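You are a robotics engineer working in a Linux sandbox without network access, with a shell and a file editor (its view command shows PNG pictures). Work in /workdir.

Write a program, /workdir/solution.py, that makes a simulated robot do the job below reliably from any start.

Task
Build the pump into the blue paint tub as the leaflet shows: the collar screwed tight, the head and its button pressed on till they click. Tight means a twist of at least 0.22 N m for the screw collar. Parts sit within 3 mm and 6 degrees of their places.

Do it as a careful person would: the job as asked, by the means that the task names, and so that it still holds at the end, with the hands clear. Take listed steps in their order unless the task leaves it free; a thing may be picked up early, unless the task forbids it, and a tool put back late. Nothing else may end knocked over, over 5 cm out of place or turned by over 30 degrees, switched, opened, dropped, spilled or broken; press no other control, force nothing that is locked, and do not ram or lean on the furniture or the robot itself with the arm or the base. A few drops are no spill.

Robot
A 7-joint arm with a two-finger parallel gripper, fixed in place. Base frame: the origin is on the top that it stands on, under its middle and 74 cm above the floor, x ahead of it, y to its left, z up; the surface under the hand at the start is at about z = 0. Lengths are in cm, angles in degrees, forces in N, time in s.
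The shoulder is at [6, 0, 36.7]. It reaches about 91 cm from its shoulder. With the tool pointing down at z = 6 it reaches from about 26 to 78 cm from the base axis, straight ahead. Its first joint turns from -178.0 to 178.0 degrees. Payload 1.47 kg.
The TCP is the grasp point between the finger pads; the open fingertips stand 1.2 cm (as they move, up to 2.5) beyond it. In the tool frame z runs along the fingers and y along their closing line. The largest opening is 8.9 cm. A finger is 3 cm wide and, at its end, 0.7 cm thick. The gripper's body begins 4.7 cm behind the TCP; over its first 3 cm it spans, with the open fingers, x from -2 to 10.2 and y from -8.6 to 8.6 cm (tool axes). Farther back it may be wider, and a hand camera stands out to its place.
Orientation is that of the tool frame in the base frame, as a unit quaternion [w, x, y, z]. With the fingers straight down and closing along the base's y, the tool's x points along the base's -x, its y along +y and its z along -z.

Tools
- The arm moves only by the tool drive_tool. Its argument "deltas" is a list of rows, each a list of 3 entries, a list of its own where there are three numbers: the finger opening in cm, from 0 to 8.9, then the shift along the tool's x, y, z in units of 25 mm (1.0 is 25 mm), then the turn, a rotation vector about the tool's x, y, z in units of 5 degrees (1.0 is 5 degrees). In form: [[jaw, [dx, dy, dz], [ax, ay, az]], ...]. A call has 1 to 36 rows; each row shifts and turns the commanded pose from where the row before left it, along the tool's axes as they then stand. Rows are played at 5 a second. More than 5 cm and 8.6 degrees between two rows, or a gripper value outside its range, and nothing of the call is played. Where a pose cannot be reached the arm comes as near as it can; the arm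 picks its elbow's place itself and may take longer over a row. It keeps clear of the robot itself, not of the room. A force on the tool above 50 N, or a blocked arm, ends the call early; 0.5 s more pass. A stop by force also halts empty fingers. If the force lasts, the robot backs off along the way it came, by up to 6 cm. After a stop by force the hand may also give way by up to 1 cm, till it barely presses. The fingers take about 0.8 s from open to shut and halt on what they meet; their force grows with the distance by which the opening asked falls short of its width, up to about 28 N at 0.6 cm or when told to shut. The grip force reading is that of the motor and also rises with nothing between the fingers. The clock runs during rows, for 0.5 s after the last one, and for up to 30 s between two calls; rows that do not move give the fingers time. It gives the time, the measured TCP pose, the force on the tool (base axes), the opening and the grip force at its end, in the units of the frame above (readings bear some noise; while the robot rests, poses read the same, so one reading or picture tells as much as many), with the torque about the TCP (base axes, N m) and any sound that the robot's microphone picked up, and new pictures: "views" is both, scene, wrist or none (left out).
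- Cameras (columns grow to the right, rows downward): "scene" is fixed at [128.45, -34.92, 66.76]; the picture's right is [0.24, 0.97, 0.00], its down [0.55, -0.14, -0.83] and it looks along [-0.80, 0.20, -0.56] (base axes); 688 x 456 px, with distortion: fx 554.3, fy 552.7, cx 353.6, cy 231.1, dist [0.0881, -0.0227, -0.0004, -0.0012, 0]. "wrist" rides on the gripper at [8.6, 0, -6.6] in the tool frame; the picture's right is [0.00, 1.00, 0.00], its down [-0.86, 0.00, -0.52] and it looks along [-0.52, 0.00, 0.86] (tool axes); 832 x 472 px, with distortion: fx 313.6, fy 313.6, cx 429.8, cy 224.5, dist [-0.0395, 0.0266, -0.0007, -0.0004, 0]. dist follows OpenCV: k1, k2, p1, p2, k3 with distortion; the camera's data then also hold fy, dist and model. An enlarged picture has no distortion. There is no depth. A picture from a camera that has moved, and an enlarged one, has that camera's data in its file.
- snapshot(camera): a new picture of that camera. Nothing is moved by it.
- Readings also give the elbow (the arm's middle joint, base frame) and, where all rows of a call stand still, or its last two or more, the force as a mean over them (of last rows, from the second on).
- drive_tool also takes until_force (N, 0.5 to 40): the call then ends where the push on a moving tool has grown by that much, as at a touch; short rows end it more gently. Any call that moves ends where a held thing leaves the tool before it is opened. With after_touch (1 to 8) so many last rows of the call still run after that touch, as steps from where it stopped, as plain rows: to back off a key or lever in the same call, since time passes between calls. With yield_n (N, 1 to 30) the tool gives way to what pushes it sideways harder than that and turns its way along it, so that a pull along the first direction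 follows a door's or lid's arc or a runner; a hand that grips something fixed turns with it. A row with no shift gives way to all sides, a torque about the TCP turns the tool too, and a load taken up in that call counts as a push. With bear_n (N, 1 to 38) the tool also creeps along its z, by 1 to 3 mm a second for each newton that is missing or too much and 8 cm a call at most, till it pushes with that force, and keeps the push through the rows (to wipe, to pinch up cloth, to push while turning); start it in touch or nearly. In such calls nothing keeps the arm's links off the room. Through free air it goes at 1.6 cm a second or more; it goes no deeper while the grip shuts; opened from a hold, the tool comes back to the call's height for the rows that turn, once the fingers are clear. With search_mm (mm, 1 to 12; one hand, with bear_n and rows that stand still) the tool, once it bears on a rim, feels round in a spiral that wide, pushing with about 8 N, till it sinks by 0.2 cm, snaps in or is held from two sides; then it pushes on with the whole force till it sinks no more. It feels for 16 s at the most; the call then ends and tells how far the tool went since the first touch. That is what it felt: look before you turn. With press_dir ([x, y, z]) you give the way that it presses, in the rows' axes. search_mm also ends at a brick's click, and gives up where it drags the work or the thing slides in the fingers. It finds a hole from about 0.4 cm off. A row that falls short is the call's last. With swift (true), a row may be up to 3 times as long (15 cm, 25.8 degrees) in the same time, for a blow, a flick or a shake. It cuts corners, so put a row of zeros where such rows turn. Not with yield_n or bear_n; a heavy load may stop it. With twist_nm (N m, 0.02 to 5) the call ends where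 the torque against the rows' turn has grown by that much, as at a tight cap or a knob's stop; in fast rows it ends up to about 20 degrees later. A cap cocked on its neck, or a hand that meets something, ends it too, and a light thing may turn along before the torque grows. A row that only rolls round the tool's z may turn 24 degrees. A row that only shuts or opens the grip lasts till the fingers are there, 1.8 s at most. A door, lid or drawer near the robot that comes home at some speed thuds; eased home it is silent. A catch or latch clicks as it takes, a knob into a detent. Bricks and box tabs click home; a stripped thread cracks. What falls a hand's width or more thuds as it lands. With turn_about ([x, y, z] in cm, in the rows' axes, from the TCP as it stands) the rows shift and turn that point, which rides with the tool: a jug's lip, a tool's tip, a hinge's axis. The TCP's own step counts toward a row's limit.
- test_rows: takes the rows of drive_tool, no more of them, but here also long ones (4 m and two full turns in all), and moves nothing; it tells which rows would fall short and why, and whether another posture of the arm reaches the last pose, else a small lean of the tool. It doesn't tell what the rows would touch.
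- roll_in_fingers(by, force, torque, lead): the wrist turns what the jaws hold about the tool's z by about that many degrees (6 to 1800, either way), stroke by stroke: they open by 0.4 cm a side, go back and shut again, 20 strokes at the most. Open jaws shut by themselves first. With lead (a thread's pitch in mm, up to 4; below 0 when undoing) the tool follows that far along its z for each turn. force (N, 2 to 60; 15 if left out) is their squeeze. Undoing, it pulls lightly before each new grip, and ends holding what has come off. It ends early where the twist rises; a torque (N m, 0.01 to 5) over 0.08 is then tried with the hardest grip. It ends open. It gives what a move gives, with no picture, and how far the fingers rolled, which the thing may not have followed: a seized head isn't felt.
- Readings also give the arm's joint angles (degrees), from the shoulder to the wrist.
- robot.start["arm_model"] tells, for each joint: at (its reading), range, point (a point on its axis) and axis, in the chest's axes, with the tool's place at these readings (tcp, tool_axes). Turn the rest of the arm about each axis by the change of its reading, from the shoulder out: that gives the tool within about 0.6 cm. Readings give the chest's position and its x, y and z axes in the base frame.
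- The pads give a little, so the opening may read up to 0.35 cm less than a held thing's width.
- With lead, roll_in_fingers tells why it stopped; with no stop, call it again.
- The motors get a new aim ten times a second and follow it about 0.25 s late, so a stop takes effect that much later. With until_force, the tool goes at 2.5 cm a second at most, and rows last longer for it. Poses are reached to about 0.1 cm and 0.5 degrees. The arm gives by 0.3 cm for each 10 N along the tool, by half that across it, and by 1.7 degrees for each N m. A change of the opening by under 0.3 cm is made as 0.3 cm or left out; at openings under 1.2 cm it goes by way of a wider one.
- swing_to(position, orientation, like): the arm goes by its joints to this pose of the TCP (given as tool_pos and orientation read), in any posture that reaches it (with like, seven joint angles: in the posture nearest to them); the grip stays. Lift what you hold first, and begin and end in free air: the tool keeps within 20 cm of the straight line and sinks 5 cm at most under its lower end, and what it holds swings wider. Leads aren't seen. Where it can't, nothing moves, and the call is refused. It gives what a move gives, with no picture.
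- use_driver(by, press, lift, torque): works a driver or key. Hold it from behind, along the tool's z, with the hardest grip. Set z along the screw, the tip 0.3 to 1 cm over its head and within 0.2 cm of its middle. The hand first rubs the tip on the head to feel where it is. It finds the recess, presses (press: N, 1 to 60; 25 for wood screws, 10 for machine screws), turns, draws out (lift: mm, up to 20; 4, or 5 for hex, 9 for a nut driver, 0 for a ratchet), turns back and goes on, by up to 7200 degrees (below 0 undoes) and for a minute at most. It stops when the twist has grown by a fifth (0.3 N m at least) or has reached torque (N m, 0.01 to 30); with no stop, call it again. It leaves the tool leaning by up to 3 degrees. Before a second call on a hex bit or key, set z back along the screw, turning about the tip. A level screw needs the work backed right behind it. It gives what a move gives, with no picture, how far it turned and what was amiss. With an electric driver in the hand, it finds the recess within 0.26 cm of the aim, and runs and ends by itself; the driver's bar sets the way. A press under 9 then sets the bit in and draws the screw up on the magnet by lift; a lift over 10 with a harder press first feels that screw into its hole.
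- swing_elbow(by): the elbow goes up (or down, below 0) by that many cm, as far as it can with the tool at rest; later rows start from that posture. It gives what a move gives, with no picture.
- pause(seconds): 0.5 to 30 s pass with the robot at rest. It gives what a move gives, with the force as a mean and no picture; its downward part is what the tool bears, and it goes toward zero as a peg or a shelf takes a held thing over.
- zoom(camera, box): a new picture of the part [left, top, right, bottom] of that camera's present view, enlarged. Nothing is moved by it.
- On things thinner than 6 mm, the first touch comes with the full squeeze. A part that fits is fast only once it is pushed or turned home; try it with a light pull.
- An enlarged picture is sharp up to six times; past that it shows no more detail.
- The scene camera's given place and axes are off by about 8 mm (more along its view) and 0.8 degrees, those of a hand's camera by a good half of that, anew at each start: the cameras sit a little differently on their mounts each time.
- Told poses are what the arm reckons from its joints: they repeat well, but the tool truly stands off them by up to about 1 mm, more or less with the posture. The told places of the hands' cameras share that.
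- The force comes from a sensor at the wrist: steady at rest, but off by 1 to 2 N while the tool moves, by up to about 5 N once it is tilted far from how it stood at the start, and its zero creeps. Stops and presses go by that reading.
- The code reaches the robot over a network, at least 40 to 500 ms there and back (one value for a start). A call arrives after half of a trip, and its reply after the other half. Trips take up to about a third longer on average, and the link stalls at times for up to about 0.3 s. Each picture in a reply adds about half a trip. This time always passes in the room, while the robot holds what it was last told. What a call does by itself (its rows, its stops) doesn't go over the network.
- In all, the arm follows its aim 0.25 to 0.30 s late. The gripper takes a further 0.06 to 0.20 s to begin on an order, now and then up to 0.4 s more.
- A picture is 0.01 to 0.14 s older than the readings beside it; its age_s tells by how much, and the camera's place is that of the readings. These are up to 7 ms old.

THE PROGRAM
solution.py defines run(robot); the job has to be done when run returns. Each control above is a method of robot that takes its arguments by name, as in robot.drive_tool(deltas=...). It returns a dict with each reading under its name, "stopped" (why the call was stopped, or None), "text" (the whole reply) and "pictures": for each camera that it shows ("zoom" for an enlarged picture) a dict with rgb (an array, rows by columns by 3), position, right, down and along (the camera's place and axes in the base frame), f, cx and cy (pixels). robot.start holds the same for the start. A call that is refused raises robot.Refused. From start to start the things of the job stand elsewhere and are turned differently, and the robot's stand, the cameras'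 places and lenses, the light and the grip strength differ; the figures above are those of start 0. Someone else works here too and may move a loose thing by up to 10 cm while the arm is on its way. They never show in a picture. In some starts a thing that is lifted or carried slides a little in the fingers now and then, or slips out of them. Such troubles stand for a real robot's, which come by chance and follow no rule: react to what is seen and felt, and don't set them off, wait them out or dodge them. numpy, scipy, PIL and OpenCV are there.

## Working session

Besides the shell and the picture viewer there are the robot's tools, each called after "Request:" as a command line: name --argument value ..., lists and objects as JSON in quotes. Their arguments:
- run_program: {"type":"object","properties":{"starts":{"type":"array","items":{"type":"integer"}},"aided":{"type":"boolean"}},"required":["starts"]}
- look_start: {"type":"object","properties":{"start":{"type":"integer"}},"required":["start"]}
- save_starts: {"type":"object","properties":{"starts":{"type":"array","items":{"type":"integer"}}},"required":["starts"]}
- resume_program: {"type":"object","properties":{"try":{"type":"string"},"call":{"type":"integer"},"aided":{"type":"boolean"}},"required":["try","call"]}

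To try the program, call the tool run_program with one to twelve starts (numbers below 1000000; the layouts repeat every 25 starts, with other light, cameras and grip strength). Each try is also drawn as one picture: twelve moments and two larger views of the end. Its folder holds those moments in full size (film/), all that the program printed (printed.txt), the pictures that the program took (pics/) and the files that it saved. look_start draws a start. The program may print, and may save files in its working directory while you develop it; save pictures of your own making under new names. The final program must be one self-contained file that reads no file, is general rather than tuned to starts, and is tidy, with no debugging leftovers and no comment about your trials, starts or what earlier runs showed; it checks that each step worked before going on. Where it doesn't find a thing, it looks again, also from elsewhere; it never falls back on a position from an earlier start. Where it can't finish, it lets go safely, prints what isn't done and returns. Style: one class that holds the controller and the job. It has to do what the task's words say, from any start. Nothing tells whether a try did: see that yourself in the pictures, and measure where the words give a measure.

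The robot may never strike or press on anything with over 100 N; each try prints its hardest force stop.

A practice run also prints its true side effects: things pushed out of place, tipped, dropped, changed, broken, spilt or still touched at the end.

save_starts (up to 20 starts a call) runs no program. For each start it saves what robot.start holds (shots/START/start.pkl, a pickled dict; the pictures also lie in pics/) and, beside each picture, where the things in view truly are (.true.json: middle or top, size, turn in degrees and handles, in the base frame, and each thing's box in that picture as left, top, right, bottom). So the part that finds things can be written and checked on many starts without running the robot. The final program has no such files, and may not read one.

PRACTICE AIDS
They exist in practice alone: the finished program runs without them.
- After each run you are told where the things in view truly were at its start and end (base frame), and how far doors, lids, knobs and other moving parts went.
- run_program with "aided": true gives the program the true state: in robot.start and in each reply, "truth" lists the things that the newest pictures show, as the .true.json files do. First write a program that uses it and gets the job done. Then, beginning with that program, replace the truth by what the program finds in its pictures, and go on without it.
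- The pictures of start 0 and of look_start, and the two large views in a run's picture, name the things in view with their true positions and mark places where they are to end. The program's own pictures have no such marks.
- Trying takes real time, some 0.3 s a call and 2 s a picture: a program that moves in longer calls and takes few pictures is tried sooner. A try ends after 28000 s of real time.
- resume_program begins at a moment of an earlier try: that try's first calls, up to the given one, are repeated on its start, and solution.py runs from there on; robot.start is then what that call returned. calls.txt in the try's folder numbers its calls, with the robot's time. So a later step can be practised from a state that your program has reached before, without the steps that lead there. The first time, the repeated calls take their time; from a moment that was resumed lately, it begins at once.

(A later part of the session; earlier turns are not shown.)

Request:
run_program --starts '[192,193,194,195]'

```text
start 192: the program ran to its end; ended at 995 s after 609 calls; force stops 0; side effects: none; picture: runs/068_start192/film.png
truly, at the start (base frame, cm): blue paint tub middle [44.8, 8.4, 7.5], turned -89.0 degrees; pump barrel middle [23.5, 11.1, 1.5], turned -93.0 degrees; valve ball middle [38.8, 37.0, 0.7], turned 2.0 degrees; pump spring middle [53.8, 29.5, 2.0], turned 174.0 degrees; pump piston middle [24.5, 23.3, 5.1], turned 78.0 degrees; guide bush middle [45.7, 28.6, 1.0], turned 106.0 degrees; lock sleeve middle [41.9, 21.4, 1.3], turned -24.0 degrees; screw collar middle [13.9, 41.2, 1.5], turned 133.0 degrees; pump head middle [71.2, 34.4, 5.6], turned 102.0 degrees; blue button middle [32.0, 26.1, 0.9], turned -157.0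 degrees; leaflet middle [51.8, 51.6, 13.3], turned 3.0 degrees; well rack middle [23.4, 27.8, 2.4], turned 3.0 degrees
truly, at the end (base frame, cm): blue paint tub middle [44.7, 8.4, 7.5], turned -89.0 degrees; lock sleeve middle [44.5, 8.5, 17.9], turned -91.0 degrees; screw collar middle [44.7, 8.4, 15.1], turned -146.0 degrees; pump head middle [41.4, 8.4, 21.3], turned -88.0 degrees; blue button middle [44.5, 8.5, 23.4], turned 143.0 degrees
The pump is built in.

start 193: the program ran to its end; ended at 919 s after 587 calls; force stops 0; side effects: none; picture: runs/068_start193/film.png
truly, at the start (base frame, cm): blue paint tub middle [41.8, 29.7, 7.5], turned -5.0 degrees; pump barrel middle [30.9, 42.9, 1.5], turned 62.0 degrees; pump spring middle [55.0, 20.6, 2.0], turned -86.0 degrees; pump piston middle [13.3, 51.2, 4.3], turned 79.0 degrees; guide bush middle [55.4, 32.5, 1.0], turned -163.0 degrees; lock sleeve middle [78.3, 14.5, 1.3], turned 145.0 degrees; screw collar middle [43.6, 7.6, 1.5], turned 159.0 degrees; pump head middle [67.3, 41.3, 5.6], turned 111.0 degrees; blue button middle [37.2, 17.7, 0.9], turned -54.0 degrees; well rack middle [23.0, 31.0, 2.4], turned 0.0 degrees
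truly, at the end (base frame, cm): blue paint tub middle [46.4, 27.5, 7.5], turned -15.0 degrees; lock sleeve middle [46.5, 27.4, 17.9], turned 115.0 degrees; screw collar middle [46.4, 27.5, 15.1], turned -83.0 degrees; pump head middle [45.7, 24.3, 21.3], turned -15.0 degrees; blue button middle [46.5, 27.4, 23.4], turned 36.0 degrees; well rack middle [23.0, 31.0, 2.4], turned 0.0 degrees
The pump is built in.

start 194: the program ran to its end; ended at 918 s after 566 calls; force stops 0; side effects: none; picture: runs/068_start194/film.png
truly, at the start (base frame, cm): blue paint tub middle [44.1, 20.7, 7.5], turned 148.0 degrees; pump barrel middle [43.3, -3.1, 1.5], turned -177.0 degrees; valve ball middle [19.7, 28.7, 0.7], turned -36.0 degrees; pump spring middle [73.5, 38.9, 2.0], turned -143.0 degrees; pump piston middle [59.5, 23.2, 4.3], turned 91.0 degrees; guide bush middle [75.4, 16.4, 1.0], turned 10.0 degrees; lock sleeve middle [58.5, 18.9, 1.3], turned -26.0 degrees; screw collar middle [17.4, 16.0, 1.5], turned 140.0 degrees; pump head middle [70.3, 24.4, 5.6], turned 90.0 degrees; blue button middle [9.2, 27.0, 0.9], turned -61.0 degrees; well rack middle [28.0, 16.0, 2.4], turned 0.0 degrees; leaflet middle [48.0, 42.7, 13.3], turned 0.0 degrees
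truly, at the end (base frame, cm): blue paint tub middle [44.1, 20.7, 7.5], turned 141.0 degrees; lock sleeve middle [44.2, 20.7, 17.9], turned -59.0 degrees; screw collar middle [44.1, 20.7, 15.1], turned -67.0 degrees; pump head middle [46.2, 23.2, 21.3], turned 141.0 degrees; blue button middle [44.3, 20.8, 23.4], turned 180.0 degrees; leaflet middle [48.0, 42.7, 13.3], turned 0.0 degrees; well rack middle [28.0, 16.0, 2.4], turned 0.0 degrees
The pump is built in.

start 195: the program ran to its end; ended at 1092 s after 613 calls; force stops 0; side effects: none; picture: runs/068_start195/film.png
truly, at the start (base frame, cm): blue paint tub middle [50.0, 7.3, 7.5], turned -145.0 degrees; pump barrel middle [68.2, 14.1, 1.5], turned 61.0 degrees; valve ball middle [57.8, 35.4, 0.7], turned 176.0 degrees; pump spring middle [58.7, -4.0, 2.0], turned 31.0 degrees; pump piston middle [55.7, 20.1, 4.3], turned -11.0 degrees; guide bush middle [43.2, 19.3, 1.0], turned 159.0 degrees; lock sleeve middle [31.5, -14.2, 1.3], turned -24.0 degrees; screw collar middle [49.6, 37.0, 1.5], turned 40.0 degrees; pump head middle [45.0, -15.7, 5.6], turned -43.0 degrees; blue button middle [84.8, 22.1, 0.9], turned 72.0 degrees; peg rack middle [41.4, -7.9, 2.7], turned -133.0 degrees; leaflet middle [74.0, -7.6, 13.3], turned -135.0 degrees
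truly, at the end (base frame, cm): blue paint tub middle [49.9, 7.3, 7.5], turned -152.0 degrees; lock sleeve middle [49.9, 7.5, 17.9], turned 98.0 degrees; screw collar middle [49.9, 7.3, 15.1], turned -110.0 degrees; pump head middle [48.5, 10.3, 21.3], turned -153.0 degrees; blue button middle [49.9, 7.4, 23.4], turned 27.0 degrees; peg rack middle [41.4, -7.9, 2.7], turned -133.0 degrees; leaflet middle [74.0, -7.6, 13.3], turned -135.0 degrees
The pump is built in.
```

View /workdir/runs/067_start189/film.png

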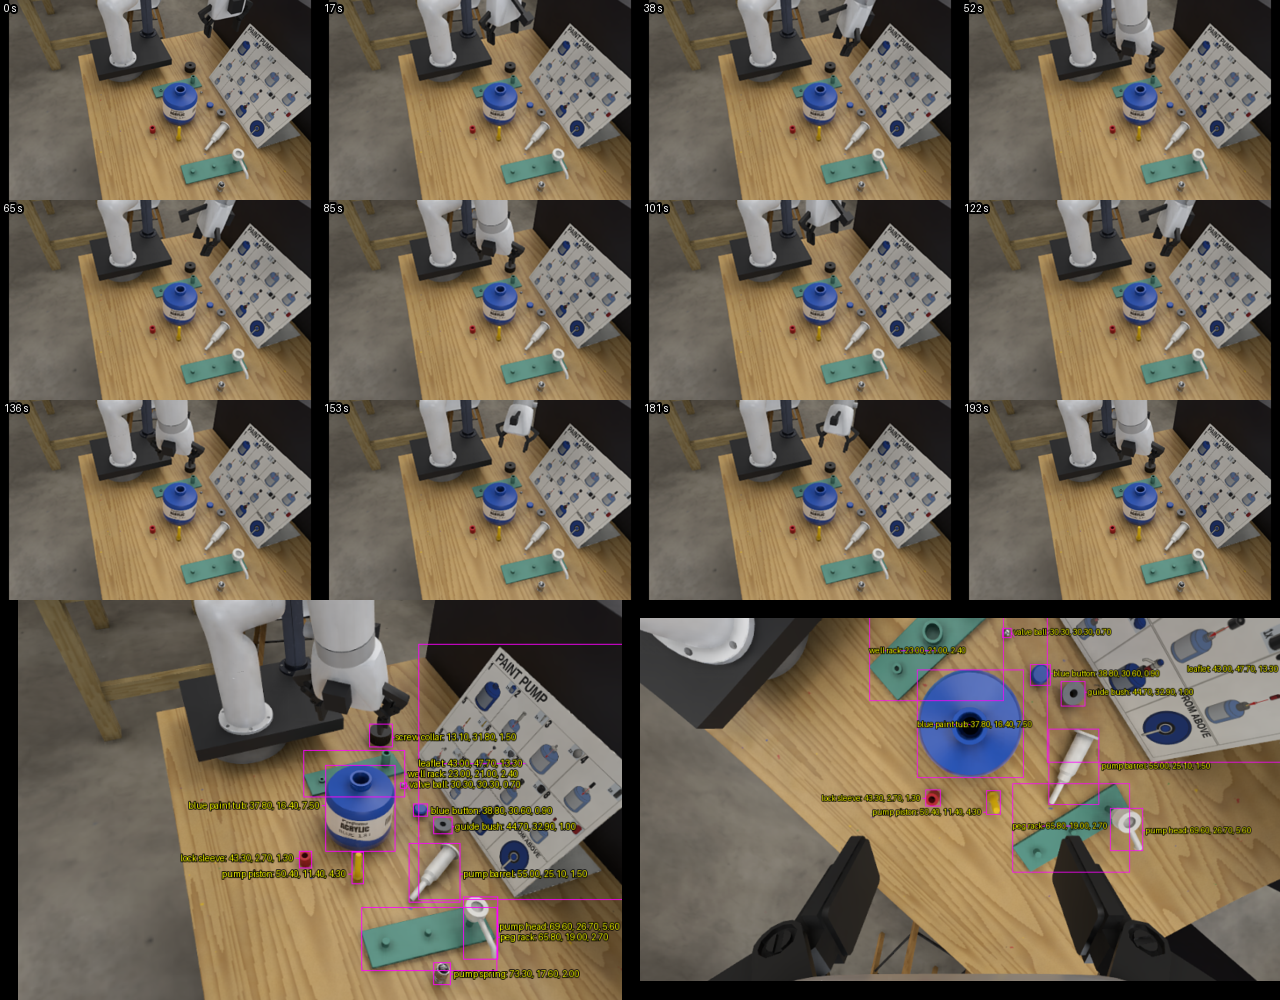

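View /workdir/runs/068_start193/film.png

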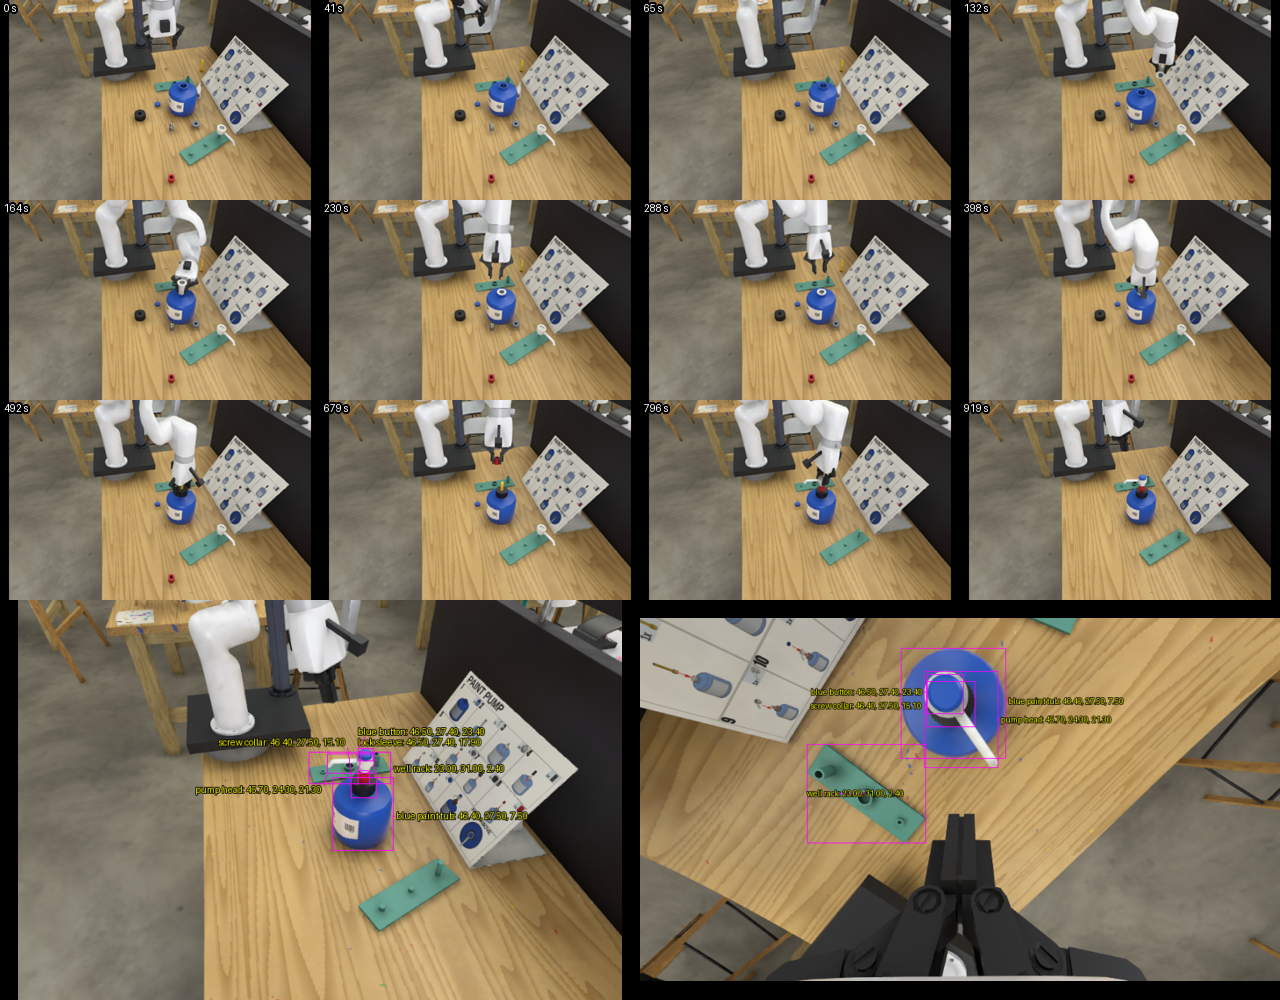

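```bash
cd /workdir && grep -n "did not look the same" -B75 -A30 solution.py
```

```text
1268-        x, y = grid(np.arange(-12, 97, 6.0), np.arange(-96, 97, 6.0))
1269-        spots = np.c_[x, y, 0 * x + 1.5]
1270-        free = self.room(spots[:, None], 0.0, (*STEPS, *RACKS)) > 1
1271-        spots = spots[free & (abs(np.hypot(x, y) - 57) < 41) & (np.hypot(x - around[0], y - around[1]) < radius)]
1272-        views = []
1273-        for _ in range(14):
1274-            apart = np.linalg.norm(spots[:, None] - spots, axis=2)
1275-            crowd = (apart < 24).sum(1)
1276-            if crowd.max(initial=0) < (3 if views else 1):
1277-                break
1278-            aim = (crowd - 0.02 * (apart * (apart < 24)).sum(1) / crowd).argmax()
1279-            seen = apart[aim] < 9
1280-            with contextlib.suppress(Setback):
1281-                views.append(self.look_at(spots[aim], 22, 52, slant, skip=STEPS))
1282-                eye = self.lens(views[-1])[:3, 3]
1283-                seen |= self.sees(views[-1], spots, 12) & ~self.blocked(self.screens(*STEPS, *RACKS), spots, eye)
1284-            spots = spots[~seen]
1285-        return views
1286-
1287-    def standing_aside(self):
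1288-        """Leaves the arm where it is, then draws it in and turns it aside, ever farther; tells if it has moved."""
1289-        start = self.angles
1290-        yield False
1291-        for turn in (0, 35, -35, 70, -70):
1292-            goal = np.r_[start[0] + turn, DRAWN_IN, start[6]]
1293-            with contextlib.suppress(Setback):
1294-                self.travel(self.chain(goal[None])[0][0], goal)
1295-            yield True
1296-
1297-    def find_tub(self):
1298-        """Finds the tub and the leaflet roughly, with the arm out of the way if it hides them."""
1299-        best = 0.0
1300-        for aside in self.standing_aside():
1301-            views = [self.zoom_on(camera, 0 * UP, 1000) for camera in ("scene", "wrist")[:1 + aside]]
1302-            known, self.things = self.things, {name: self.things[name] for name in ("stand", "column")}
1303-            tubs, self.things = self.find("tub", views), known
1304-            if tubs and tubs[0][0] > 0.6:
1305-                spans = [(60, 4, 180, 10), (4, 1.5, 9, 3), (1.5, 0.5, 3, 1)]
1306-                score, leaflet = self.find_leaflet(views, tubs[0][1], spans)
1307-                if score > best:
1308-                    best = score
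1309-                    self.things.update(tub=tubs[0][1], leaflet=leaflet, wall=leaflet)
1310-                if score > 0.3:
1311-                    break
1312-        if "tub" not in self.things:
1313-            raise Setback("the tub was not found")
1314-
1315-    def tune_camera(self, views, play, mount_play, depths):
1316-        """Corrects a camera's mount and the tub's place by views of the tub; gives the least support among them.
1317-
1318-        It begins at several depths for how far the camera is off along its view, since the tub's rings look alike.
1319-        """
1320-        shape, camera, trials = SHAPES["tub"], views[0]["camera"], []
1321-        for depth in depths:
1322-            self.mounts[camera] = pose(depth * UP)
1323-            tub = self.fit(shape, self.things["tub"], views, [*play[:2], 0, 0, 0, 0], 4)
1324-            for slack in (6, 2, 0.5):
1325-                tub = self.fit(shape, tub, views, play, slack, mount_play=mount_play)
1326-            supports = [self.support(shape, tub, [view]) for view in views]
1327-            trials.append((np.mean(supports) - abs(depth) / 200, min(supports), tub, self.mounts[camera]))
1328-        _, shown, self.things["tub"], self.mounts[camera] = max(trials, key=lambda trial: trial[0])
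1329-        return shown
1330-
1331-    def tune_cameras(self):
1332-        """Corrects the cameras' mounts, and the tub's place, by pictures of the tub from all round."""
1333-        rough = self.things["tub"][:3, 3]
1334-        found = self.find("tub", [self.look_at(rough + 8 * UP, 20, 42, skip=["tub"])])
1335-        if found and found[0][0] > 0.5:
1336-            for name in ("tub", "leaflet", "wall"):
1337-                self.things[name] = pose(found[0][1][:3, 3] - rough) @ self.things[name]
1338-        middle = self.things["tub"][:3, 3] + 8 * UP
1339-        views = [self.look_at(middle, 9, distance, slant, yaw=heading(middle) + turn, skip=["tub"])
1340-                 for turn, slant, distance in ((-120, 0, 36), (-60, 25, 30), (0, 10, 40), (60, 25, 30), (120, 0, 36))]
1341-        if self.tune_camera(views, [2, 2, 0.15, 0, 0, 0], [0.5] * 6, (0, -1, 1, -2, 2)) < 0.35:
1342-            self.mounts["wrist"] = pose()
1343:            raise Setback("the tub did not look the same from all sides")
1344-        best = 0.0, pose()
1345-        for _ in self.standing_aside():
1346-            scene = self.zoom_on("scene", self.things["tub"][:3, 3] + 8 * UP, 14)
1347-            shown = self.tune_camera([scene], [0] * 6, [0.8, 0.8, 1.2, 0.6, 0.6, 0.6], (0, -2.5, 2.5))
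1348-            best = max(best, (shown, self.mounts["scene"]), key=lambda each: each[0])
1349-            self.mounts["scene"] = best[1]
1350-            if shown > 0.65:
1351-                break
1352-
1353-    def survey(self):
1354-        """Finds the tub and the leaflet, tunes the cameras, and maps the table."""
1355-        self.find_tub()
1356-        self.tune_cameras()
1357-        views = self.sweep(self.things["tub"][:3, 3], 54)
1358-        leaflet = self.find_leaflet(views, self.things["leaflet"], [(5, 1, 4, 2), (1, 0.25, 1.5, 0.5)])[1]
1359-        for slack in (1.5, 1.5):
1360-            leaflet = self.fit(SHAPES["leaflet"], leaflet, views, [1, 1, 0, 0, 0, 1.5], slack, self.screens("leaflet"))
1361-        self.things.update(leaflet=leaflet, wall=leaflet)
1362-        for name in LOOKS:
1363-            found = self.find(name, views) if name != "tub" else None
1364-            if found and found[0][0] > 0.6:
1365-                self.things[name] = found[0][1]
1366-        self.table = self.bare_table(views)
1367-
1368-    def bare_table(self, views):
1369-        """Places all over the table, as far as the views show it, that are well inside its edges."""
1370-        x, y = grid(np.arange(-12, 97, 2.5), np.arange(-96, 97, 2.5))
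1371-        spots, votes = np.c_[x, y, 0 * x], 0.0
1372-        for view in views:
1373-            shown = self.sees(view, spots) & ~self.blocked(self.screens(), spots, self.lens(view)[:3, 3])
```

```bash
cd /workdir && ls runs/067_start189/pics | head -50 | tr '\n' ' '; echo; head -40 runs/067_start189/calls.txt | tr '\n' ';'; echo; cat dev/ov.py; cat dev/log.py | head -80; cat dev/stub_solution.py
```

```text
000_scene.json 000_scene.png 000_wrist.json 000_wrist.png 001_zoom.json 001_zoom.png 004_zoom.json 004_zoom.png 008_zoom.json 008_zoom.png 011_zoom.json 011_zoom.png 015_zoom.json 015_zoom.png 018_zoom.json 018_zoom.png 022_zoom.json 022_zoom.png 023_zoom.json 023_zoom.png 027_zoom.json 027_zoom.png 031_zoom.json 031_zoom.png 034_zoom.json 034_zoom.png 038_zoom.json 038_zoom.png 041_zoom.json 041_zoom.png 045_zoom.json 045_zoom.png 046_zoom.json 046_zoom.png 050_zoom.json 050_zoom.png 054_zoom.json 054_zoom.png 057_zoom.json 057_zoom.png 061_zoom.json 061_zoom.png 064_zoom.json 064_zoom.png 068_zoom.json 068_zoom.png 069_zoom.json 069_zoom.png 073_zoom.json 073_zoom.png 
1 0.2 s zoom;2 2.1 s swing_to;3 3.2 s pause;4 3.3 s zoom;5 9.3 s swing_to;6 10.4 s pause;7 10.5 s zoom;8 12.2 s swing_to;9 13.2 s pause;10 13.3 s zoom;11 16.8 s swing_to;12 17.9 s pause;13 17.9 s zoom;14 19.8 s swing_to;15 20.9 s pause;16 21.0 s zoom;17 23.6 s swing_to;18 24.7 s pause;19 24.8 s zoom;20 28.7 s zoom;21 30.3 s swing_to;22 31.4 s pause;23 31.5 s zoom;24 37.5 s swing_to;25 38.6 s pause;26 38.7 s zoom;27 40.2 s swing_to;28 41.3 s pause;29 41.4 s zoom;30 44.8 s swing_to;31 46.0 s pause;32 46.0 s zoom;33 48.0 s swing_to;34 49.0 s pause;35 49.1 s zoom;36 51.8 s swing_to;37 52.9 s pause;38 52.9 s zoom;39 56.4 s zoom;40 58.2 s swing_to;
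exec(open('/workdir/dev/build.py').read())
from pump import *
from sv import SV
from mont import mont
import time,pickle,glob,os
np.set_printoptions(precision=2,suppress=True,linewidth=160)
NAMES={'blue paint tub':'tub','pump barrel':'barrel','valve ball':'ball','pump spring':'spring','pump piston':'piston','guide bush':'bush','lock sleeve':'sleeve','screw collar':'collar','pump head':'head','blue button':'button','leaflet':'leaflet','well rack':'well rack','peg rack':'peg rack'}
def tpose(t):
    n=NAMES[t['name']]; c=np.array(t['centre']); h=t['size'][2]
    if n=='head': return pose(c,(0,0,t['yaw']-90))@pose((-3.15,0,-1.6))
    if n=='ball': return pose(c-[0,0,.65])
    return pose(c,(0,0,t['yaw']))@pose(turn=(t['tilt'],0,0))@pose((0,0,-h/2))
def draw(b,v,shapes,k=1,col=(0,255,255)):
    im=np.ascontiguousarray(v['rgb'][:,:,::-1].clip(0,255).astype(np.uint8))
    if k!=1: im=cv2.resize(im,None,fx=k,fy=k,interpolation=cv2.INTER_CUBIC)
    for sh in shapes:
        _,px,_=b.edge_points(v,sh,[])
        for p in px: cv2.circle(im,tuple(np.round(((p+.5)*k-.5)*8).astype(int)),8,col,-1,cv2.LINE_AA,3)
    return im
class Fake:
    def __init__(s,k): s.start=pickle.load(open(f'/workdir/shots/{k}/start.pkl','rb'))
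def offline(k):
    b=PumpBuilder(Fake(k)); b.mounts['wrist']=pickle.load(open('/workdir/dev/mounts.pkl','rb'))[k][0]; return b
def state(path,start=None):
    import re
    k=int(re.search(r'start(\d+)',path).group(1)) if start is None else start
    f=Fake(k if os.path.exists(f'/workdir/shots/{k}') else 0); sp=os.path.dirname(path)+'/start.pkl'
    if os.path.exists(sp): f.start=pickle.load(open(sp,'rb'))
    b=PumpBuilder(f); d=pickle.load(open(path,'rb')); b.things['column']=pose(); d['things'].setdefault('column',pose())
    for key in('things','mounts','hold','held','built','tool','angles','opening','label','table'):
        if key in d: setattr(b,key,d[key])
    if 'angles' not in d: b.angles=b.postures(b.tool[None])[0][0]
    def revive(v):
        sm=cv2.GaussianBlur(np.asarray(v['raw'],np.float32),(0,0),.9); return dict(v,rgb=sm,tone=np.sqrt(sm+8)*24)
    return b,[revive(v) for v in d['views']],d['truth']
import sys; sys.path.insert(0,'/workdir/dev')
from ov import *
import pump, traceback, builtins
OUT=None
def say(*a,**k):
    global OUT
    if OUT is None: OUT=open('log.txt','w')
    builtins.print(*a,**k,file=OUT); OUT.flush()
class Tap:
    def __init__(s,r,b): s.r=r; s.b=b; s.start=r.start; s.Refused=r.Refused
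    def __getattr__(s,k):
        f=getattr(s.r,k)
        def g(**kw):
            s.b.before(k,kw)
            try: out=f(**kw)
            except s.r.Refused as e: say('   REFUSED',k,str(e)[:60],s.b.angles.round(),np.round(kw.get('like',0)),np.round(kw.get('position',0))); raise
            s.b.calls+=1; s.b.tr(out)
            if out.get('stopped') and ('until_force' not in kw or 'left' in out['stopped']): say('   STOPPED',k,out['stopped'],out['tool_pos'],out['force'])
            if out.get('heard'): say('   heard',out['heard'],k)
            return out
        return g
class Log(PumpBuilder):
    def __init__(s,robot):
        s.truth={}; s.calls=0; s.n=0; s.t0=time.time(); s.tr(robot.start); super().__init__(Tap(robot,s))
        pickle.dump({k:v for k,v in robot.start.items()},open('start.pkl','wb'))
        def pr(*a): say(s.stamp(),'!!',*a); builtins.print(s.stamp(),*a)
        pump.print=pr
    def before(s,k,kw): pass
    def tr(s,r):
        for t in r.get('truth',[]) or []:
            if t['name'] in NAMES:
                n=NAMES[t['name']]
                if n in s.truth and n!=getattr(s,'now',None) and n not in getattr(s,'built',[])[1:] and np.linalg.norm(np.subtract(t['centre'],s.truth[n]['centre']))>1: say('   MOVED',n,s.truth[n]['centre'],t['centre'],s.truth[n]['yaw'],t['yaw'],s.calls)
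                s.truth[n]=t
    def err(s,n,F):
        if n not in s.truth: return ''
        T=tpose(s.truth[n])
        if n=='head': T=pose(s.truth[n]['centre'],(0,0,s.truth[n]['yaw']-90))@pose(turn=(0,s.truth[n]['tilt'],0))@pose((-3.15,0,-1.8))
        d=s.centre_of(n,F)-s.centre_of(n,T)
        return 'err %s lean %.0f/%.0f'%(d,lean_of(F),s.truth[n]['tilt'])+(' yaw %.1f'%wrapped(heading(F[:3,0])-heading(T[:3,0])) if n not in STEPS and n!='tub' or n=='head' else '')
    def keep(s,tag,views,shapes):
        s.n+=1
        ims=[draw(s,v,shapes) for v in views] if tag!='survey' else []
        for k,im in enumerate(ims): cv2.imwrite('v%03d_%s_%d.jpg'%(s.n,tag,k),im)
        slim=[{k:(v[k] if k!='rgb' else None) for k in('camera','told','f','centre','hand','rgb')}|{'raw':v['raw']} for v in views]
        pickle.dump(dict(views=slim,things=dict(s.things),mounts=dict(s.mounts),truth=dict(s.truth),tool=s.tool,hold=s.hold,held=s.held,built=list(s.built),angles=s.angles,opening=s.opening,label=s.label,table=s.table,width=s.width,calls=s.calls),open('v%03d_%s.pkl'%(s.n,tag),'wb'))
    def view_of(s,c,p): return dict(super().view_of(c,p),raw=p['rgb'])
    def stamp(s): return '[%d|%.0f|%.0f|v%d]'%(s.calls,s.reading['time_s'],time.time()-s.t0,s.n+1)
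    def stack_shape(s): return [p for n in s.built if n not in IN_BORE for p in s.shape_of(n)]
    def report(s,k,*a):
        r=s.reading
        if k in STEPS:
            score,found,close=a
            say(s.stamp(),'locate',k,'%.2f'%score,['%.2f@%.0f'%(x[1],lean_of(x[0])) for x in found],found[0][0][:3,3],s.err(k,found[0][0]))
            s.keep('loc_'+k,[close],[s.placed(SHAPES[k],found[0][0])])
        elif k=='pick':
            n,F,v=a; say(s.stamp(),'pick',n,'sup %.2f'%s.support(SHAPES[n],F,[v],s.screens(n)),'d %.2f'%np.linalg.norm(s.centre_of(n,F)-s.centre_of(n)),s.err(n,F),'tool lean %.0f'%(180-lean_of(s.tool))); s.keep('pick_'+n,[v],[s.placed(SHAPES[n],F)])
        elif k=='stack':
            say('   stack',[v['camera'] for v in a[2]],a[0][:2,3],'%.2f'%a[1],s.err('tub',a[0]@s.things['tub'])[:24])
            if a[1]<.4: s.keep('stack',a[2],[s.placed(s.stack_shape(),a[0])])
        elif k=='held':
            n,F,sh,V=a; u=s.seat_under(n)[0]; d=np.linalg.inv(s.tool)@F
            say(s.stamp(),'held',n,'sup',['%.2f'%s.support(SHAPES[n],F,[v],s.screens(n)) for v in V],s.err(n,F),'slid',s.centre_of(n,d)-s.centre_of(n,s.hold),turn_between(s.hold,d).round(1),'|',u,s.err(u,s.things[u]))
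            s.keep('held_'+n,V,[s.placed(SHAPES[n],F),s.stack_shape()])
        elif k=='entry': say('   entry',a[1][:2],'z %.2f'%s.things[a[0]][2,3],s.felt(),r['stopped'] and 'stop')
        elif k=='lowered': say('   lowered z %.2f want %.2f'%(s.things[a[0]][2,3],a[1]),s.felt(),r['stopped'] and 'stop')
        elif k=='seated':
            n,F,sh,V=a; say(s.stamp(),'seated',n,'%.2f/%.2f'%(sh,s.coloured(n,F,V)),F[:3,3]-s.things['tub'][:3,3]*[1,1,0],s.err(n,F)); s.keep('seat_'+n,V,[s.placed(SHAPES[n],F)])
        elif k=='bore': say(s.stamp(),'bore',a[0],'sup %.2f share %.2f'%a[1:3]); s.keep('bore_'+a[0],[a[3]],[])
        elif k=='spout': say(s.stamp(),'spout sup %.2f off %.1f'%a[1:3],s.err('head',a[0])); s.keep('spout',[a[3]],[s.placed(SHAPES['head'],a[0])])
        elif k=='rolled': say('   rolled',r.get('fingers rolled'),r.get('strokes'),(r['stopped'] or '')[:20],r['tool_pos'],s.angles[6])
        elif k=='twist': say('   tw %.2f/%.0f'%a,end='')
        elif k=='press': say(' %.2f/%.0f'%(s.tool[2,3],s.felt()[2]),end='')
        elif k=='tuned': say(s.stamp(),'tuned',np.round(a[0],2))
        else: say('   ',k,*a)
    def bare_table(s,V): s.overviews=V; return super().bare_table(V)
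    def survey(s):
        super().survey(); say(s.stamp(),'survey',len(s.overviews),'views; mounts',*[np.r_[m[:3,3],turn_between(pose(),m)] for m in s.mounts.values()])
        for n in ('tub','leaflet',*RACKS,*STEPS):
            if n not in s.things: say('   ',n,'MISSING')
import sys; sys.path.insert(0,'/workdir/dev')
from log import run
```

```bash
cd /workdir && sed -n 1,330p solution.py
```

```text
"""Builds the paint pump into the blue tub, in the order of the leaflet.

Lengths are in cm, angles in degrees and forces in N. A pose is a 4 x 4 matrix in the base frame.
A part's own frame has its origin under its middle and its z along its axis, upward as it is built in.
"""
import contextlib
import functools
import itertools

import cv2
import numpy as np
from scipy.spatial.transform import Rotation

UP = np.array([0.0, 0.0, 1.0])


def unit(v):
    return v / np.maximum(np.linalg.norm(v, axis=-1, keepdims=True), 1e-12)


def pose(shift=(0, 0, 0), turn=(0, 0, 0)):
    """The pose (or poses) that turns by a rotation vector (degrees) and then shifts."""
    shift, turn = np.broadcast_arrays(np.asarray(shift, float), np.asarray(turn, float))
    matrix = np.tile(np.eye(4), shift.shape[:-1] + (1, 1))
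    matrix[..., :3, :3] = Rotation.from_rotvec(np.radians(turn).reshape(-1, 3)).as_matrix().reshape(*turn.shape, 3)
    matrix[..., :3, 3] = shift
    return matrix


def spin(angle):
    return pose(turn=np.multiply.outer(angle, UP))


def raised(frame, height, way=UP):
    return pose(np.multiply.outer(height, way)) @ frame


def moved(frame, points):
    """Points of a frame (or of many frames) in the outer frame."""
    return points @ np.swapaxes(frame[..., :3, :3], -1, -2) + frame[..., None, :3, 3]


def turn_between(first, second):
    """The rotation vector (degrees, outer axes) that takes the first frame's axes to the second's."""
    change = second[..., :3, :3] @ np.swapaxes(first[..., :3, :3], -1, -2)
    return np.degrees(Rotation.from_matrix(change).as_rotvec())


def heading(vector):
    return np.degrees(np.arctan2(vector[..., 1], vector[..., 0]))


def lean_of(frame):
    """The angle between a frame's z and the vertical."""
    return np.degrees(np.arccos(np.clip(frame[..., 2, 2], -1, 1)))


def wrapped(angle):
    return (angle + 180) % 360 - 180


def level(angle):
    return np.stack([np.cos(np.radians(angle)), np.sin(np.radians(angle)), 0.0 * angle], -1)


def grid(*values):
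    """All combinations of some values, as one flat array for each."""
    return [each.ravel() for each in np.meshgrid(*values)]


def hand_frame(yaw, tilt, place=(0, 0, 0)):
    """The tool pointing down with its camera toward yaw; a tilt above 0 lifts the camera's side."""
    return pose(place) @ spin(yaw) @ pose(turn=np.multiply.outer(tilt, [0, -1, 0])) @ pose(turn=(180, 0, 0))


def fingertip(opening):
    """How far the fingertips stand beyond the TCP."""
    return np.sqrt(30.25 - (opening / 2 - 0.9) ** 2) - 2.99


def lathe(profile, frame=None, smooth=()):
    """A solid of revolution from its (radius, height) outline; smooth lists corners that show no edge."""
    profile = np.array(profile, float)
    size = np.round((profile.max(0) + [1, 2]) / GRAIN).astype(int)
    inside = np.zeros(size[::-1], np.uint8)
    cv2.fillPoly(inside, [np.round((profile + [0, 1]) / GRAIN * 16).astype(np.int32)], 1, shift=4)
    depth = cv2.distanceTransform(1 - inside, cv2.DIST_L2, 5) - cv2.distanceTransform(inside, cv2.DIST_L2, 5)
    return dict(profile=profile, smooth=smooth, depth=depth * GRAIN, frame=pose() if frame is None else frame)


def rod(radius, length, frame):
    return lathe([(0, 0), (radius, 0), (radius, length), (0, length)], frame)


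def prism(section, half):
    """A convex (y, z) outline, counterclockwise, drawn out from x = -half to half."""
    section = np.array(section, float)
    side = unit(np.roll(section, -1, 0) - section)
    return dict(section=section, half=half, normals=side[:, ::-1] * [1, -1], frame=pose())


def slab(half, y_from, y_to, z_from, z_to):
    return prism([(y_from, z_from), (y_to, z_from), (y_to, z_to), (y_from, z_to)], half)


def tube(outer, inner, length, y):
    return lathe([(0, 0), (outer, 0), (outer, length), (inner, length), (inner, 0.1), (0, 0.1)], pose((0, y, PLATE)))


GRAIN = 0.025
PLATE = 0.8
ON_PEG = 3.95
SHAPES = {
    "tub": [lathe([(0, 0), (7, 0), (7, 11.2), (6.4, 12.3), (2.15, 13.2), (2.15, 15), (1.65, 15), (1.65, 2), (0, 2)],
                  smooth=(1, 4, 7))],
    "barrel": [lathe([(0, 0), (0.48, 0), (0.6, 0.25), (0.6, 4.45), (1.1, 4.95), (1.1, 6.05), (1.45, 6.65),
                      (1.45, 13.48), (2.1, 13.48), (2.1, 13.9), (1.3, 13.9), (1.14, 13.7), (1.14, 7), (0, 7)],
                     smooth=(2, 12))],
    "ball": [lathe([(0.65 * np.sin(a), 0.65 - 0.65 * np.cos(a)) for a in np.linspace(0, np.pi, 13)])],
    "spring": [lathe([(0.82, 0), (1.02, 0), (1.02, 3.92), (0.82, 3.92), (0.82, 0)], smooth=(0, 4))],
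    "piston": [lathe([(0, 0), (0.95, 0), (1.1, 0.15), (1.1, 1.45), (0.6, 1.45), (0.6, 8.35), (0.45, 8.53), (0, 8.53)],
                     smooth=(1, 4, 5))],
    "bush": [lathe([(0.65, 0), (0.97, 0), (1.14, 0.25), (1.14, 1.2), (1.85, 1.2), (1.85, 2), (0.65, 2), (0.65, 0)],
                   smooth=(2, 7))],
    "collar": [lathe([(2.25, 0), (2.7, 0), (2.7, 3), (0.74, 3), (0.74, 2.7), (2.25, 2.7), (2.25, 0)],
                     smooth=(4, 5, 6))],
    "sleeve": [lathe([(0.67, 0), (1.2, 0), (1.2, 2.6), (0.67, 2.6), (0.67, 0)], smooth=(4,))],
    "head": [lathe([(0, 1.4), (0.65, 1.4), (0.65, 0), (1.2, 0), (1.2, 1.8), (1.9, 1.8), (1.9, 3.6), (1.02, 3.6),
                    (1.02, 2.9), (0, 2.9)], smooth=(1, 8)),
             rod(0.5, 5.47, pose((1.5, 0, 2.47), (0, 94.1, 0))), rod(0.5, 1.5, pose((6.96, 0, 2.08), (0, 145, 0)))],
    "button": [lathe([(0, 0), (0.85, 0), (0.98, 0.2), (0.98, 0.7), (1.5, 0.7), (1.5, 1.41), (1.2, 1.7), (0, 1.7)])],
    "well rack": [slab(3.5, -11.5, 11.5, 0, PLATE), tube(1.15, 0.7, 4.0, 8), tube(1.7, 1.25, 1.2, 0),
                  tube(0.9, 0.4, 0.7, -8)],
    "peg rack": [slab(3.5, -11.5, 11.5, 0, PLATE), rod(0.55, 4.5, pose((0, 8, PLATE))),
                 rod(0.55, 1.2, pose((0, 0, PLATE))), rod(0.75, 1.2, pose((0, -8, PLATE)))],
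    "leaflet": [prism([(-9.65, 0.3), (-9.15, 0), (5.9, 26.2), (5.4, 26.5)], 21), slab(21, -9, 9.65, 0, 0.3)],
    "wall": [slab(150, 9.65, 60, -1, 150)],
    "stand": [slab(14.5, -15, 21.5, 7, 10), rod(12, 7, pose()), rod(3.5, 90, pose((-10, 16.6, 10)))],
    "column": [rod(7.5, 33, pose((6, 0, 10)))],
}
RACKS = ("well rack", "peg rack")
STEPS = ("barrel", "ball", "spring", "piston", "bush", "collar", "sleeve", "head", "button")
# For each part: its width where it is gripped, the heights between which it has that width, the heights between
# which the fingers have to stay, and the height above which they have to stay for it to go into its place.
GRIPS = {
    "barrel": (2.9, (6.65, 13.48), (-99, 13.3), 8.0),
    "ball": (1.3, (0.55, 0.75), (-99, 99), 0.0),
    "spring": (2.04, (0, 3.92), (-99, 99), 1.6),
    "piston": (1.2, (1.45, 8.35), (1.6, 99), 4.0),
    "bush": (3.7, (1.2, 2.0), (-99, 99), 0.8),
    "collar": (5.4, (0, 3.0), (-99, 99), 0.8),
    "sleeve": (2.4, (0, 2.6), (-99, 99), 0.5),
    "head": (3.8, (1.8, 3.6), (-99, 99), 1.0),
    "button": (3.0, (0.7, 1.41), (-99, 99), 0.78),
}
# For each part: the height at which it comes to rest when put in, that of the rim under the fingers, and that of
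# the top of what is built by then.
LEVELS = {
    "barrel": (1.52, 15.0, 15.0), "ball": (6.65, 15.45, 15.45), "spring": (8.55, 15.45, 15.45),
    "piston": (12.5, 15.45, 15.45), "bush": (14.22, 15.45, 21.05), "collar": (14.6, 13.3, 21.05),
    "sleeve": (16.6, 16.6, 21.05), "head": (20.1, 19.2, 21.05), "button": (22.6, 23.2, 23.25),
}
TALL = ("piston", "head")
FASTENED = {"collar": 13.6, "head": 19.6, "button": 22.5}
# For the parts that end deep in the barrel: the radii and the height at which they show from above.
IN_BORE = {"ball": ((0.3, 0.4, 0.5), 7.3), "spring": ((0.95, 1.0, 1.05), 8.55)}
MOUTH = 15.45
PITCH = 0.4
ATTEMPTS = 7
LABEL_HALF = 84
TIGHT = 0.3
HARDEST = 45
SPREAD = 1.6
RISE = 6.0
HOVER = 2.0
OVERHANG = 4.0
CRAMPED = (7.5, (0, -12, 12, -22, 22))
TILTS = np.arange(-40, 66, 5)
STILL = np.zeros((2, 3))
SLIGHT = (0.2, 0.2, 0.02, 0.3, 0.3, 1)
DRAWN_IN = (-28, 0, 116, 0, 92)
# Colours as ranges of red and of blue against green, and of lightness: logarithms, with the table's wood as zero.
COLOURS = {
    "wood": ((-0.09, 0.1), (-0.17, 0.14), (-1, 1)),
    "white": ((-0.34, -0.08), (0.2, 0.58), (-0.15, 3)),
    "paper": ((-0.4, -0.05), (0.2, 0.7), (-0.6, 3)),
    "grey": ((-0.34, -0.1), (0.25, 0.62), (-0.7, 0.15)),
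    "black": ((-0.4, 0.15), (-0.2, 0.65), (-6, -0.47)),
    "steel": ((-0.32, -0.04), (0.12, 0.55), (-6, 3)),
    "blue": ((-3, -0.1), (0.65, 4), (-6, 3)),
    "red": ((0.4, 4), (-2, 2), (-6, 3)),
    "yellow": ((-0.15, 0.25), (-5, -0.3), (-1, 3)),
    "green": ((-1.5, -0.42), (0.05, 0.6), (-2, 3)),
}
# For each thing: its colour, its thickness, and the angles of its axis from the vertical at which it can rest.
LOOKS = {
    "tub": ("blue", 12, (0,)), "well rack": ("green", 7, (0,)), "head": ("white", 3.8, (0, 90, 180, 270)),
    "peg rack": ("green", 7, (0,)), "barrel": ("white", 2.9, (84.6,)), "collar": ("black", 5, (0, 90, 180)),
    "bush": ("grey", 3.5, (0, 53, 90, 180)), "piston": ("yellow", 1.6, (0, 94)), "sleeve": ("red", 2.4, (0, 90)),
    "button": ("blue", 2.8, (0, 45, 90, 180)), "spring": ("steel", 2.2, (0, 90)), "ball": ("steel", 1.3, (0,)),
}


class Setback(Exception):
    """A step went wrong in a way that a new look and a new attempt may mend."""


class PumpBuilder:
    """Finds the parts, moves the arm and builds the pump."""

    def __init__(self, robot):
        self.robot = robot
        self.model = {key: np.array(value, float) for key, value in robot.start["arm_model"].items()}
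        self.chest = pose(robot.start["chest position"])
        self.mounts = {"wrist": pose(), "scene": pose()}  # how each camera sits off its told pose
        self.things = {"stand": pose(), "column": pose()}  # the map: each known thing's pose
        self.lost = {}  # where a part that is not on the map was last
        self.sights = []  # pictures of the part that is to be picked
        self.table = np.zeros((0, 3))  # places on the table that are well inside its edges
        self.label = 0.0  # the heading of the middle of the tub's label
        self.built = ["tub"]
        self.held, self.hold, self.width = None, pose(), 0.0  # the part in the fingers, its pose there, their gap
        self.tried = []  # the tool poses in which the present part has been approached
        self.shoved = []  # where the fingertips have begun a shove, and its way
        self.near_seat = self.clicked = False
        self.zero = np.zeros(3)
        self.note(robot.start)
        self.opening = min(self.reading["gripper_width"], 8.9)
        self.cameras = {camera: self.view_of(camera, picture) for camera, picture in robot.start["pictures"].items()}
        self.cameras["wrist"]["told"] = np.linalg.inv(self.tool) @ self.cameras["wrist"]["told"]

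    # The arm's geometry

    def chain(self, angles):
        """For sets of joint angles: the tool's pose, and a point on each joint's axis and that axis."""
        frame = np.tile(self.chest, (len(angles), 1, 1))
        points, axes = [], []
        for point, axis, change in zip(self.model["point"], unit(self.model["axis"]), (angles - self.model["at"]).T):
            points.append(frame[:, :3, :3] @ point + frame[:, :3, 3])
            axes.append(frame[:, :3, :3] @ axis)
            frame = frame @ pose(point, np.outer(change, axis)) @ pose(-point)
        tool = pose(self.model["tcp"])
        tool[:3, :3] = Rotation.from_matrix(self.model["tool_axes"].T).as_matrix()
        return frame @ tool, np.stack(points, 1), np.stack(axes, 1)

    def postures(self, frames, seed=None):
        """Joint angles for tool poses, with the elbow up, and for each a cost that is infinite if out of reach."""
        low, high = (self.model["range"] + [8, -8]).T
        low[3] = 34
        if seed is None:
            swivel = heading(frames[:, :3, 3] - 25 * frames[:, :3, 2] - self.model["point"][0])
            roll = wrapped(swivel - heading(frames[:, :3, 1]) - 90)
            seed = np.c_[swivel, np.tile([20, 0, 100, 0, 60], (len(frames), 1)), roll]
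        angles = np.broadcast_to(seed, (len(frames), 7)).astype(float)
        for _ in range(16):
            tool, points, axes = self.chain(angles)
            miss = np.c_[frames[:, :3, 3] - tool[:, :3, 3], 0.4 * turn_between(tool, frames)]
            effect = np.concatenate([np.radians(np.cross(axes, tool[:, None, :3, 3] - points)), 0.4 * axes], 2)
            back = np.clip(angles, low, high) - angles
            stiffness = np.where(back != 0, 1.0, 2e-4)
            stiffness[:, 2], back[:, 2] = 2e-4, -angles[:, 2]
            system = effect @ np.swapaxes(effect, 1, 2) + stiffness[:, None] * np.eye(7)
            step = np.linalg.solve(system, effect @ miss[..., None] + (stiffness * back)[..., None])[..., 0]
            angles = angles + step / np.maximum(1, abs(step).max(1, keepdims=True) / 25)
        reached = (np.linalg.norm(miss, axis=1) < 0.3) & np.all((angles > low - 3) & (angles < high + 3), 1)
        reached &= abs(angles[:, 2]) < 55
        strain = (np.maximum(0, 1 - np.minimum(angles - low, high - angles) / 25) ** 2).sum(1)
        strain += (angles[:, 2] / 40) ** 2 + 0.3 * (angles[:, 4] / 90) ** 2 + 0.2 * (angles[:, 6] / 180) ** 2
        return angles, np.where(reached, strain, np.inf)

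    @staticmethod
    def hand_spheres(opening):
        """Spheres (x, y, z, radius in the tool frame) that fill the fingers, the gripper and its camera."""
        tip, half = fingertip(opening), opening / 2
        pivot, root = np.array([3.5, -9.1]), np.array([half + 2.6, tip - 6.1])
        knuckle = pivot + 0.6 * (root - pivot) + 1.2 * unit(root - pivot)[::-1] * [1, -1]
        side = [(x, half + 0.35, tip - 0.35, 0.35) for x in (-1.15, -0.4, 0.4, 1.15)]
        side += [(x, half + 0.65, tip - back, 0.65) for x in (-0.85, 0, 0.85) for back in (1.2, 2.2, 3.2)]
        side += [(0, half + 1.3, tip - 4.7, 1.3), (0, *(root + [0.2, -0.6]), 1.5), (0, *knuckle, 1.7),
                 (0, 3, -7.8, 2.9), (0, 1.7, -11.5, 4.1), (-4.2, 1, -10.6, 2.6), (0, 4.5, -17, 3.3)]
        body = [(0, 0, -7.4, 2.7), (9.4, 0, -7.8, 2.9), (6, 0, -11, 2.4), (0, 0, -17, 5.2), (0, 0, -24, 6)]
        return np.vstack([side, np.array(side) * [1, -1, 1, 1], body])

    def shape_of(self, name):
        return self.placed(SHAPES[name], self.things[name])

    def room(self, centres, radii, skip=()):
        """For each set of spheres, the least gap to the table and the things on it (8 cm at the most)."""
        gap = np.minimum(centres[..., 2] - radii, 8.0)
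        gap[(gap > 0.1) & (gap < 1.5)] = 1.5
        for name, frame in self.things.items():
            if name not in skip and name != self.held:
                centre, size = self.middle(SHAPES[name])
                local = (centres - frame[:3, 3]) @ frame[:3, :3]
                near = np.linalg.norm(local - centre, axis=-1) - size - radii < gap
                reach = np.broadcast_to(radii, gap.shape)[near] + (0.4 if name in ("leaflet", "wall", "stand") else 0)
                gap[near] = np.minimum(gap[near], self.distance(SHAPES[name], local[near]) - reach)
        return gap.min(-1)

    def hand_room(self, frames, opening, skip=()):
        spheres = self.hand_spheres(opening)
        return self.room(moved(frames, spheres[:, :3]), spheres[:, 3], skip)

    def arm_room(self, angles):
        """The gap between the arm's links in these postures and all else."""
        _, shoulder, _, elbow, forearm, _, wrist = np.moveaxis(self.chain(angles)[1], 1, 0)
        centres = [shoulder + k * (elbow - shoulder) for k in (0.6, 0.8)]
        centres += [elbow + k * (forearm - elbow) for k in (0, 0.2, 0.4, 0.6, 0.8, 1)] + [wrist]
        return self.room(np.stack(centres, 1), 7.0, skip=["column"])

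    def part_room(self, name, frames, skip=()):
        """The gap between a part at these poses and all else."""
        rings = [self.skin(piece, 8) for piece in SHAPES[name]]
        points = np.vstack([np.vstack([ring, (ring[1:] + ring[:-1]) / 2]).reshape(-1, 3) for ring in rings])
        return self.room(moved(frames, points), 0.0, (name, *skip))

    def path_room(self, angles):
        """The gap that the arm, the hand and what it holds have in these postures."""
        frames = self.chain(angles)[0]
        gap = np.minimum(self.hand_room(frames, self.opening), self.arm_room(angles) + 1.5)
        return np.minimum(gap, self.part_room(self.held, frames @ self.hold)) if self.held else gap

    # Moving

    def note(self, reply):
        """Takes in the readings of a reply."""
        self.reading = reply
        self.angles = np.array(reply["joint angles"], float)
        self.tool = pose(reply["tool_pos"])
        self.tool[:3, :3] = Rotation.from_quat(np.roll(reply["orientation"], -1)).as_matrix()
```

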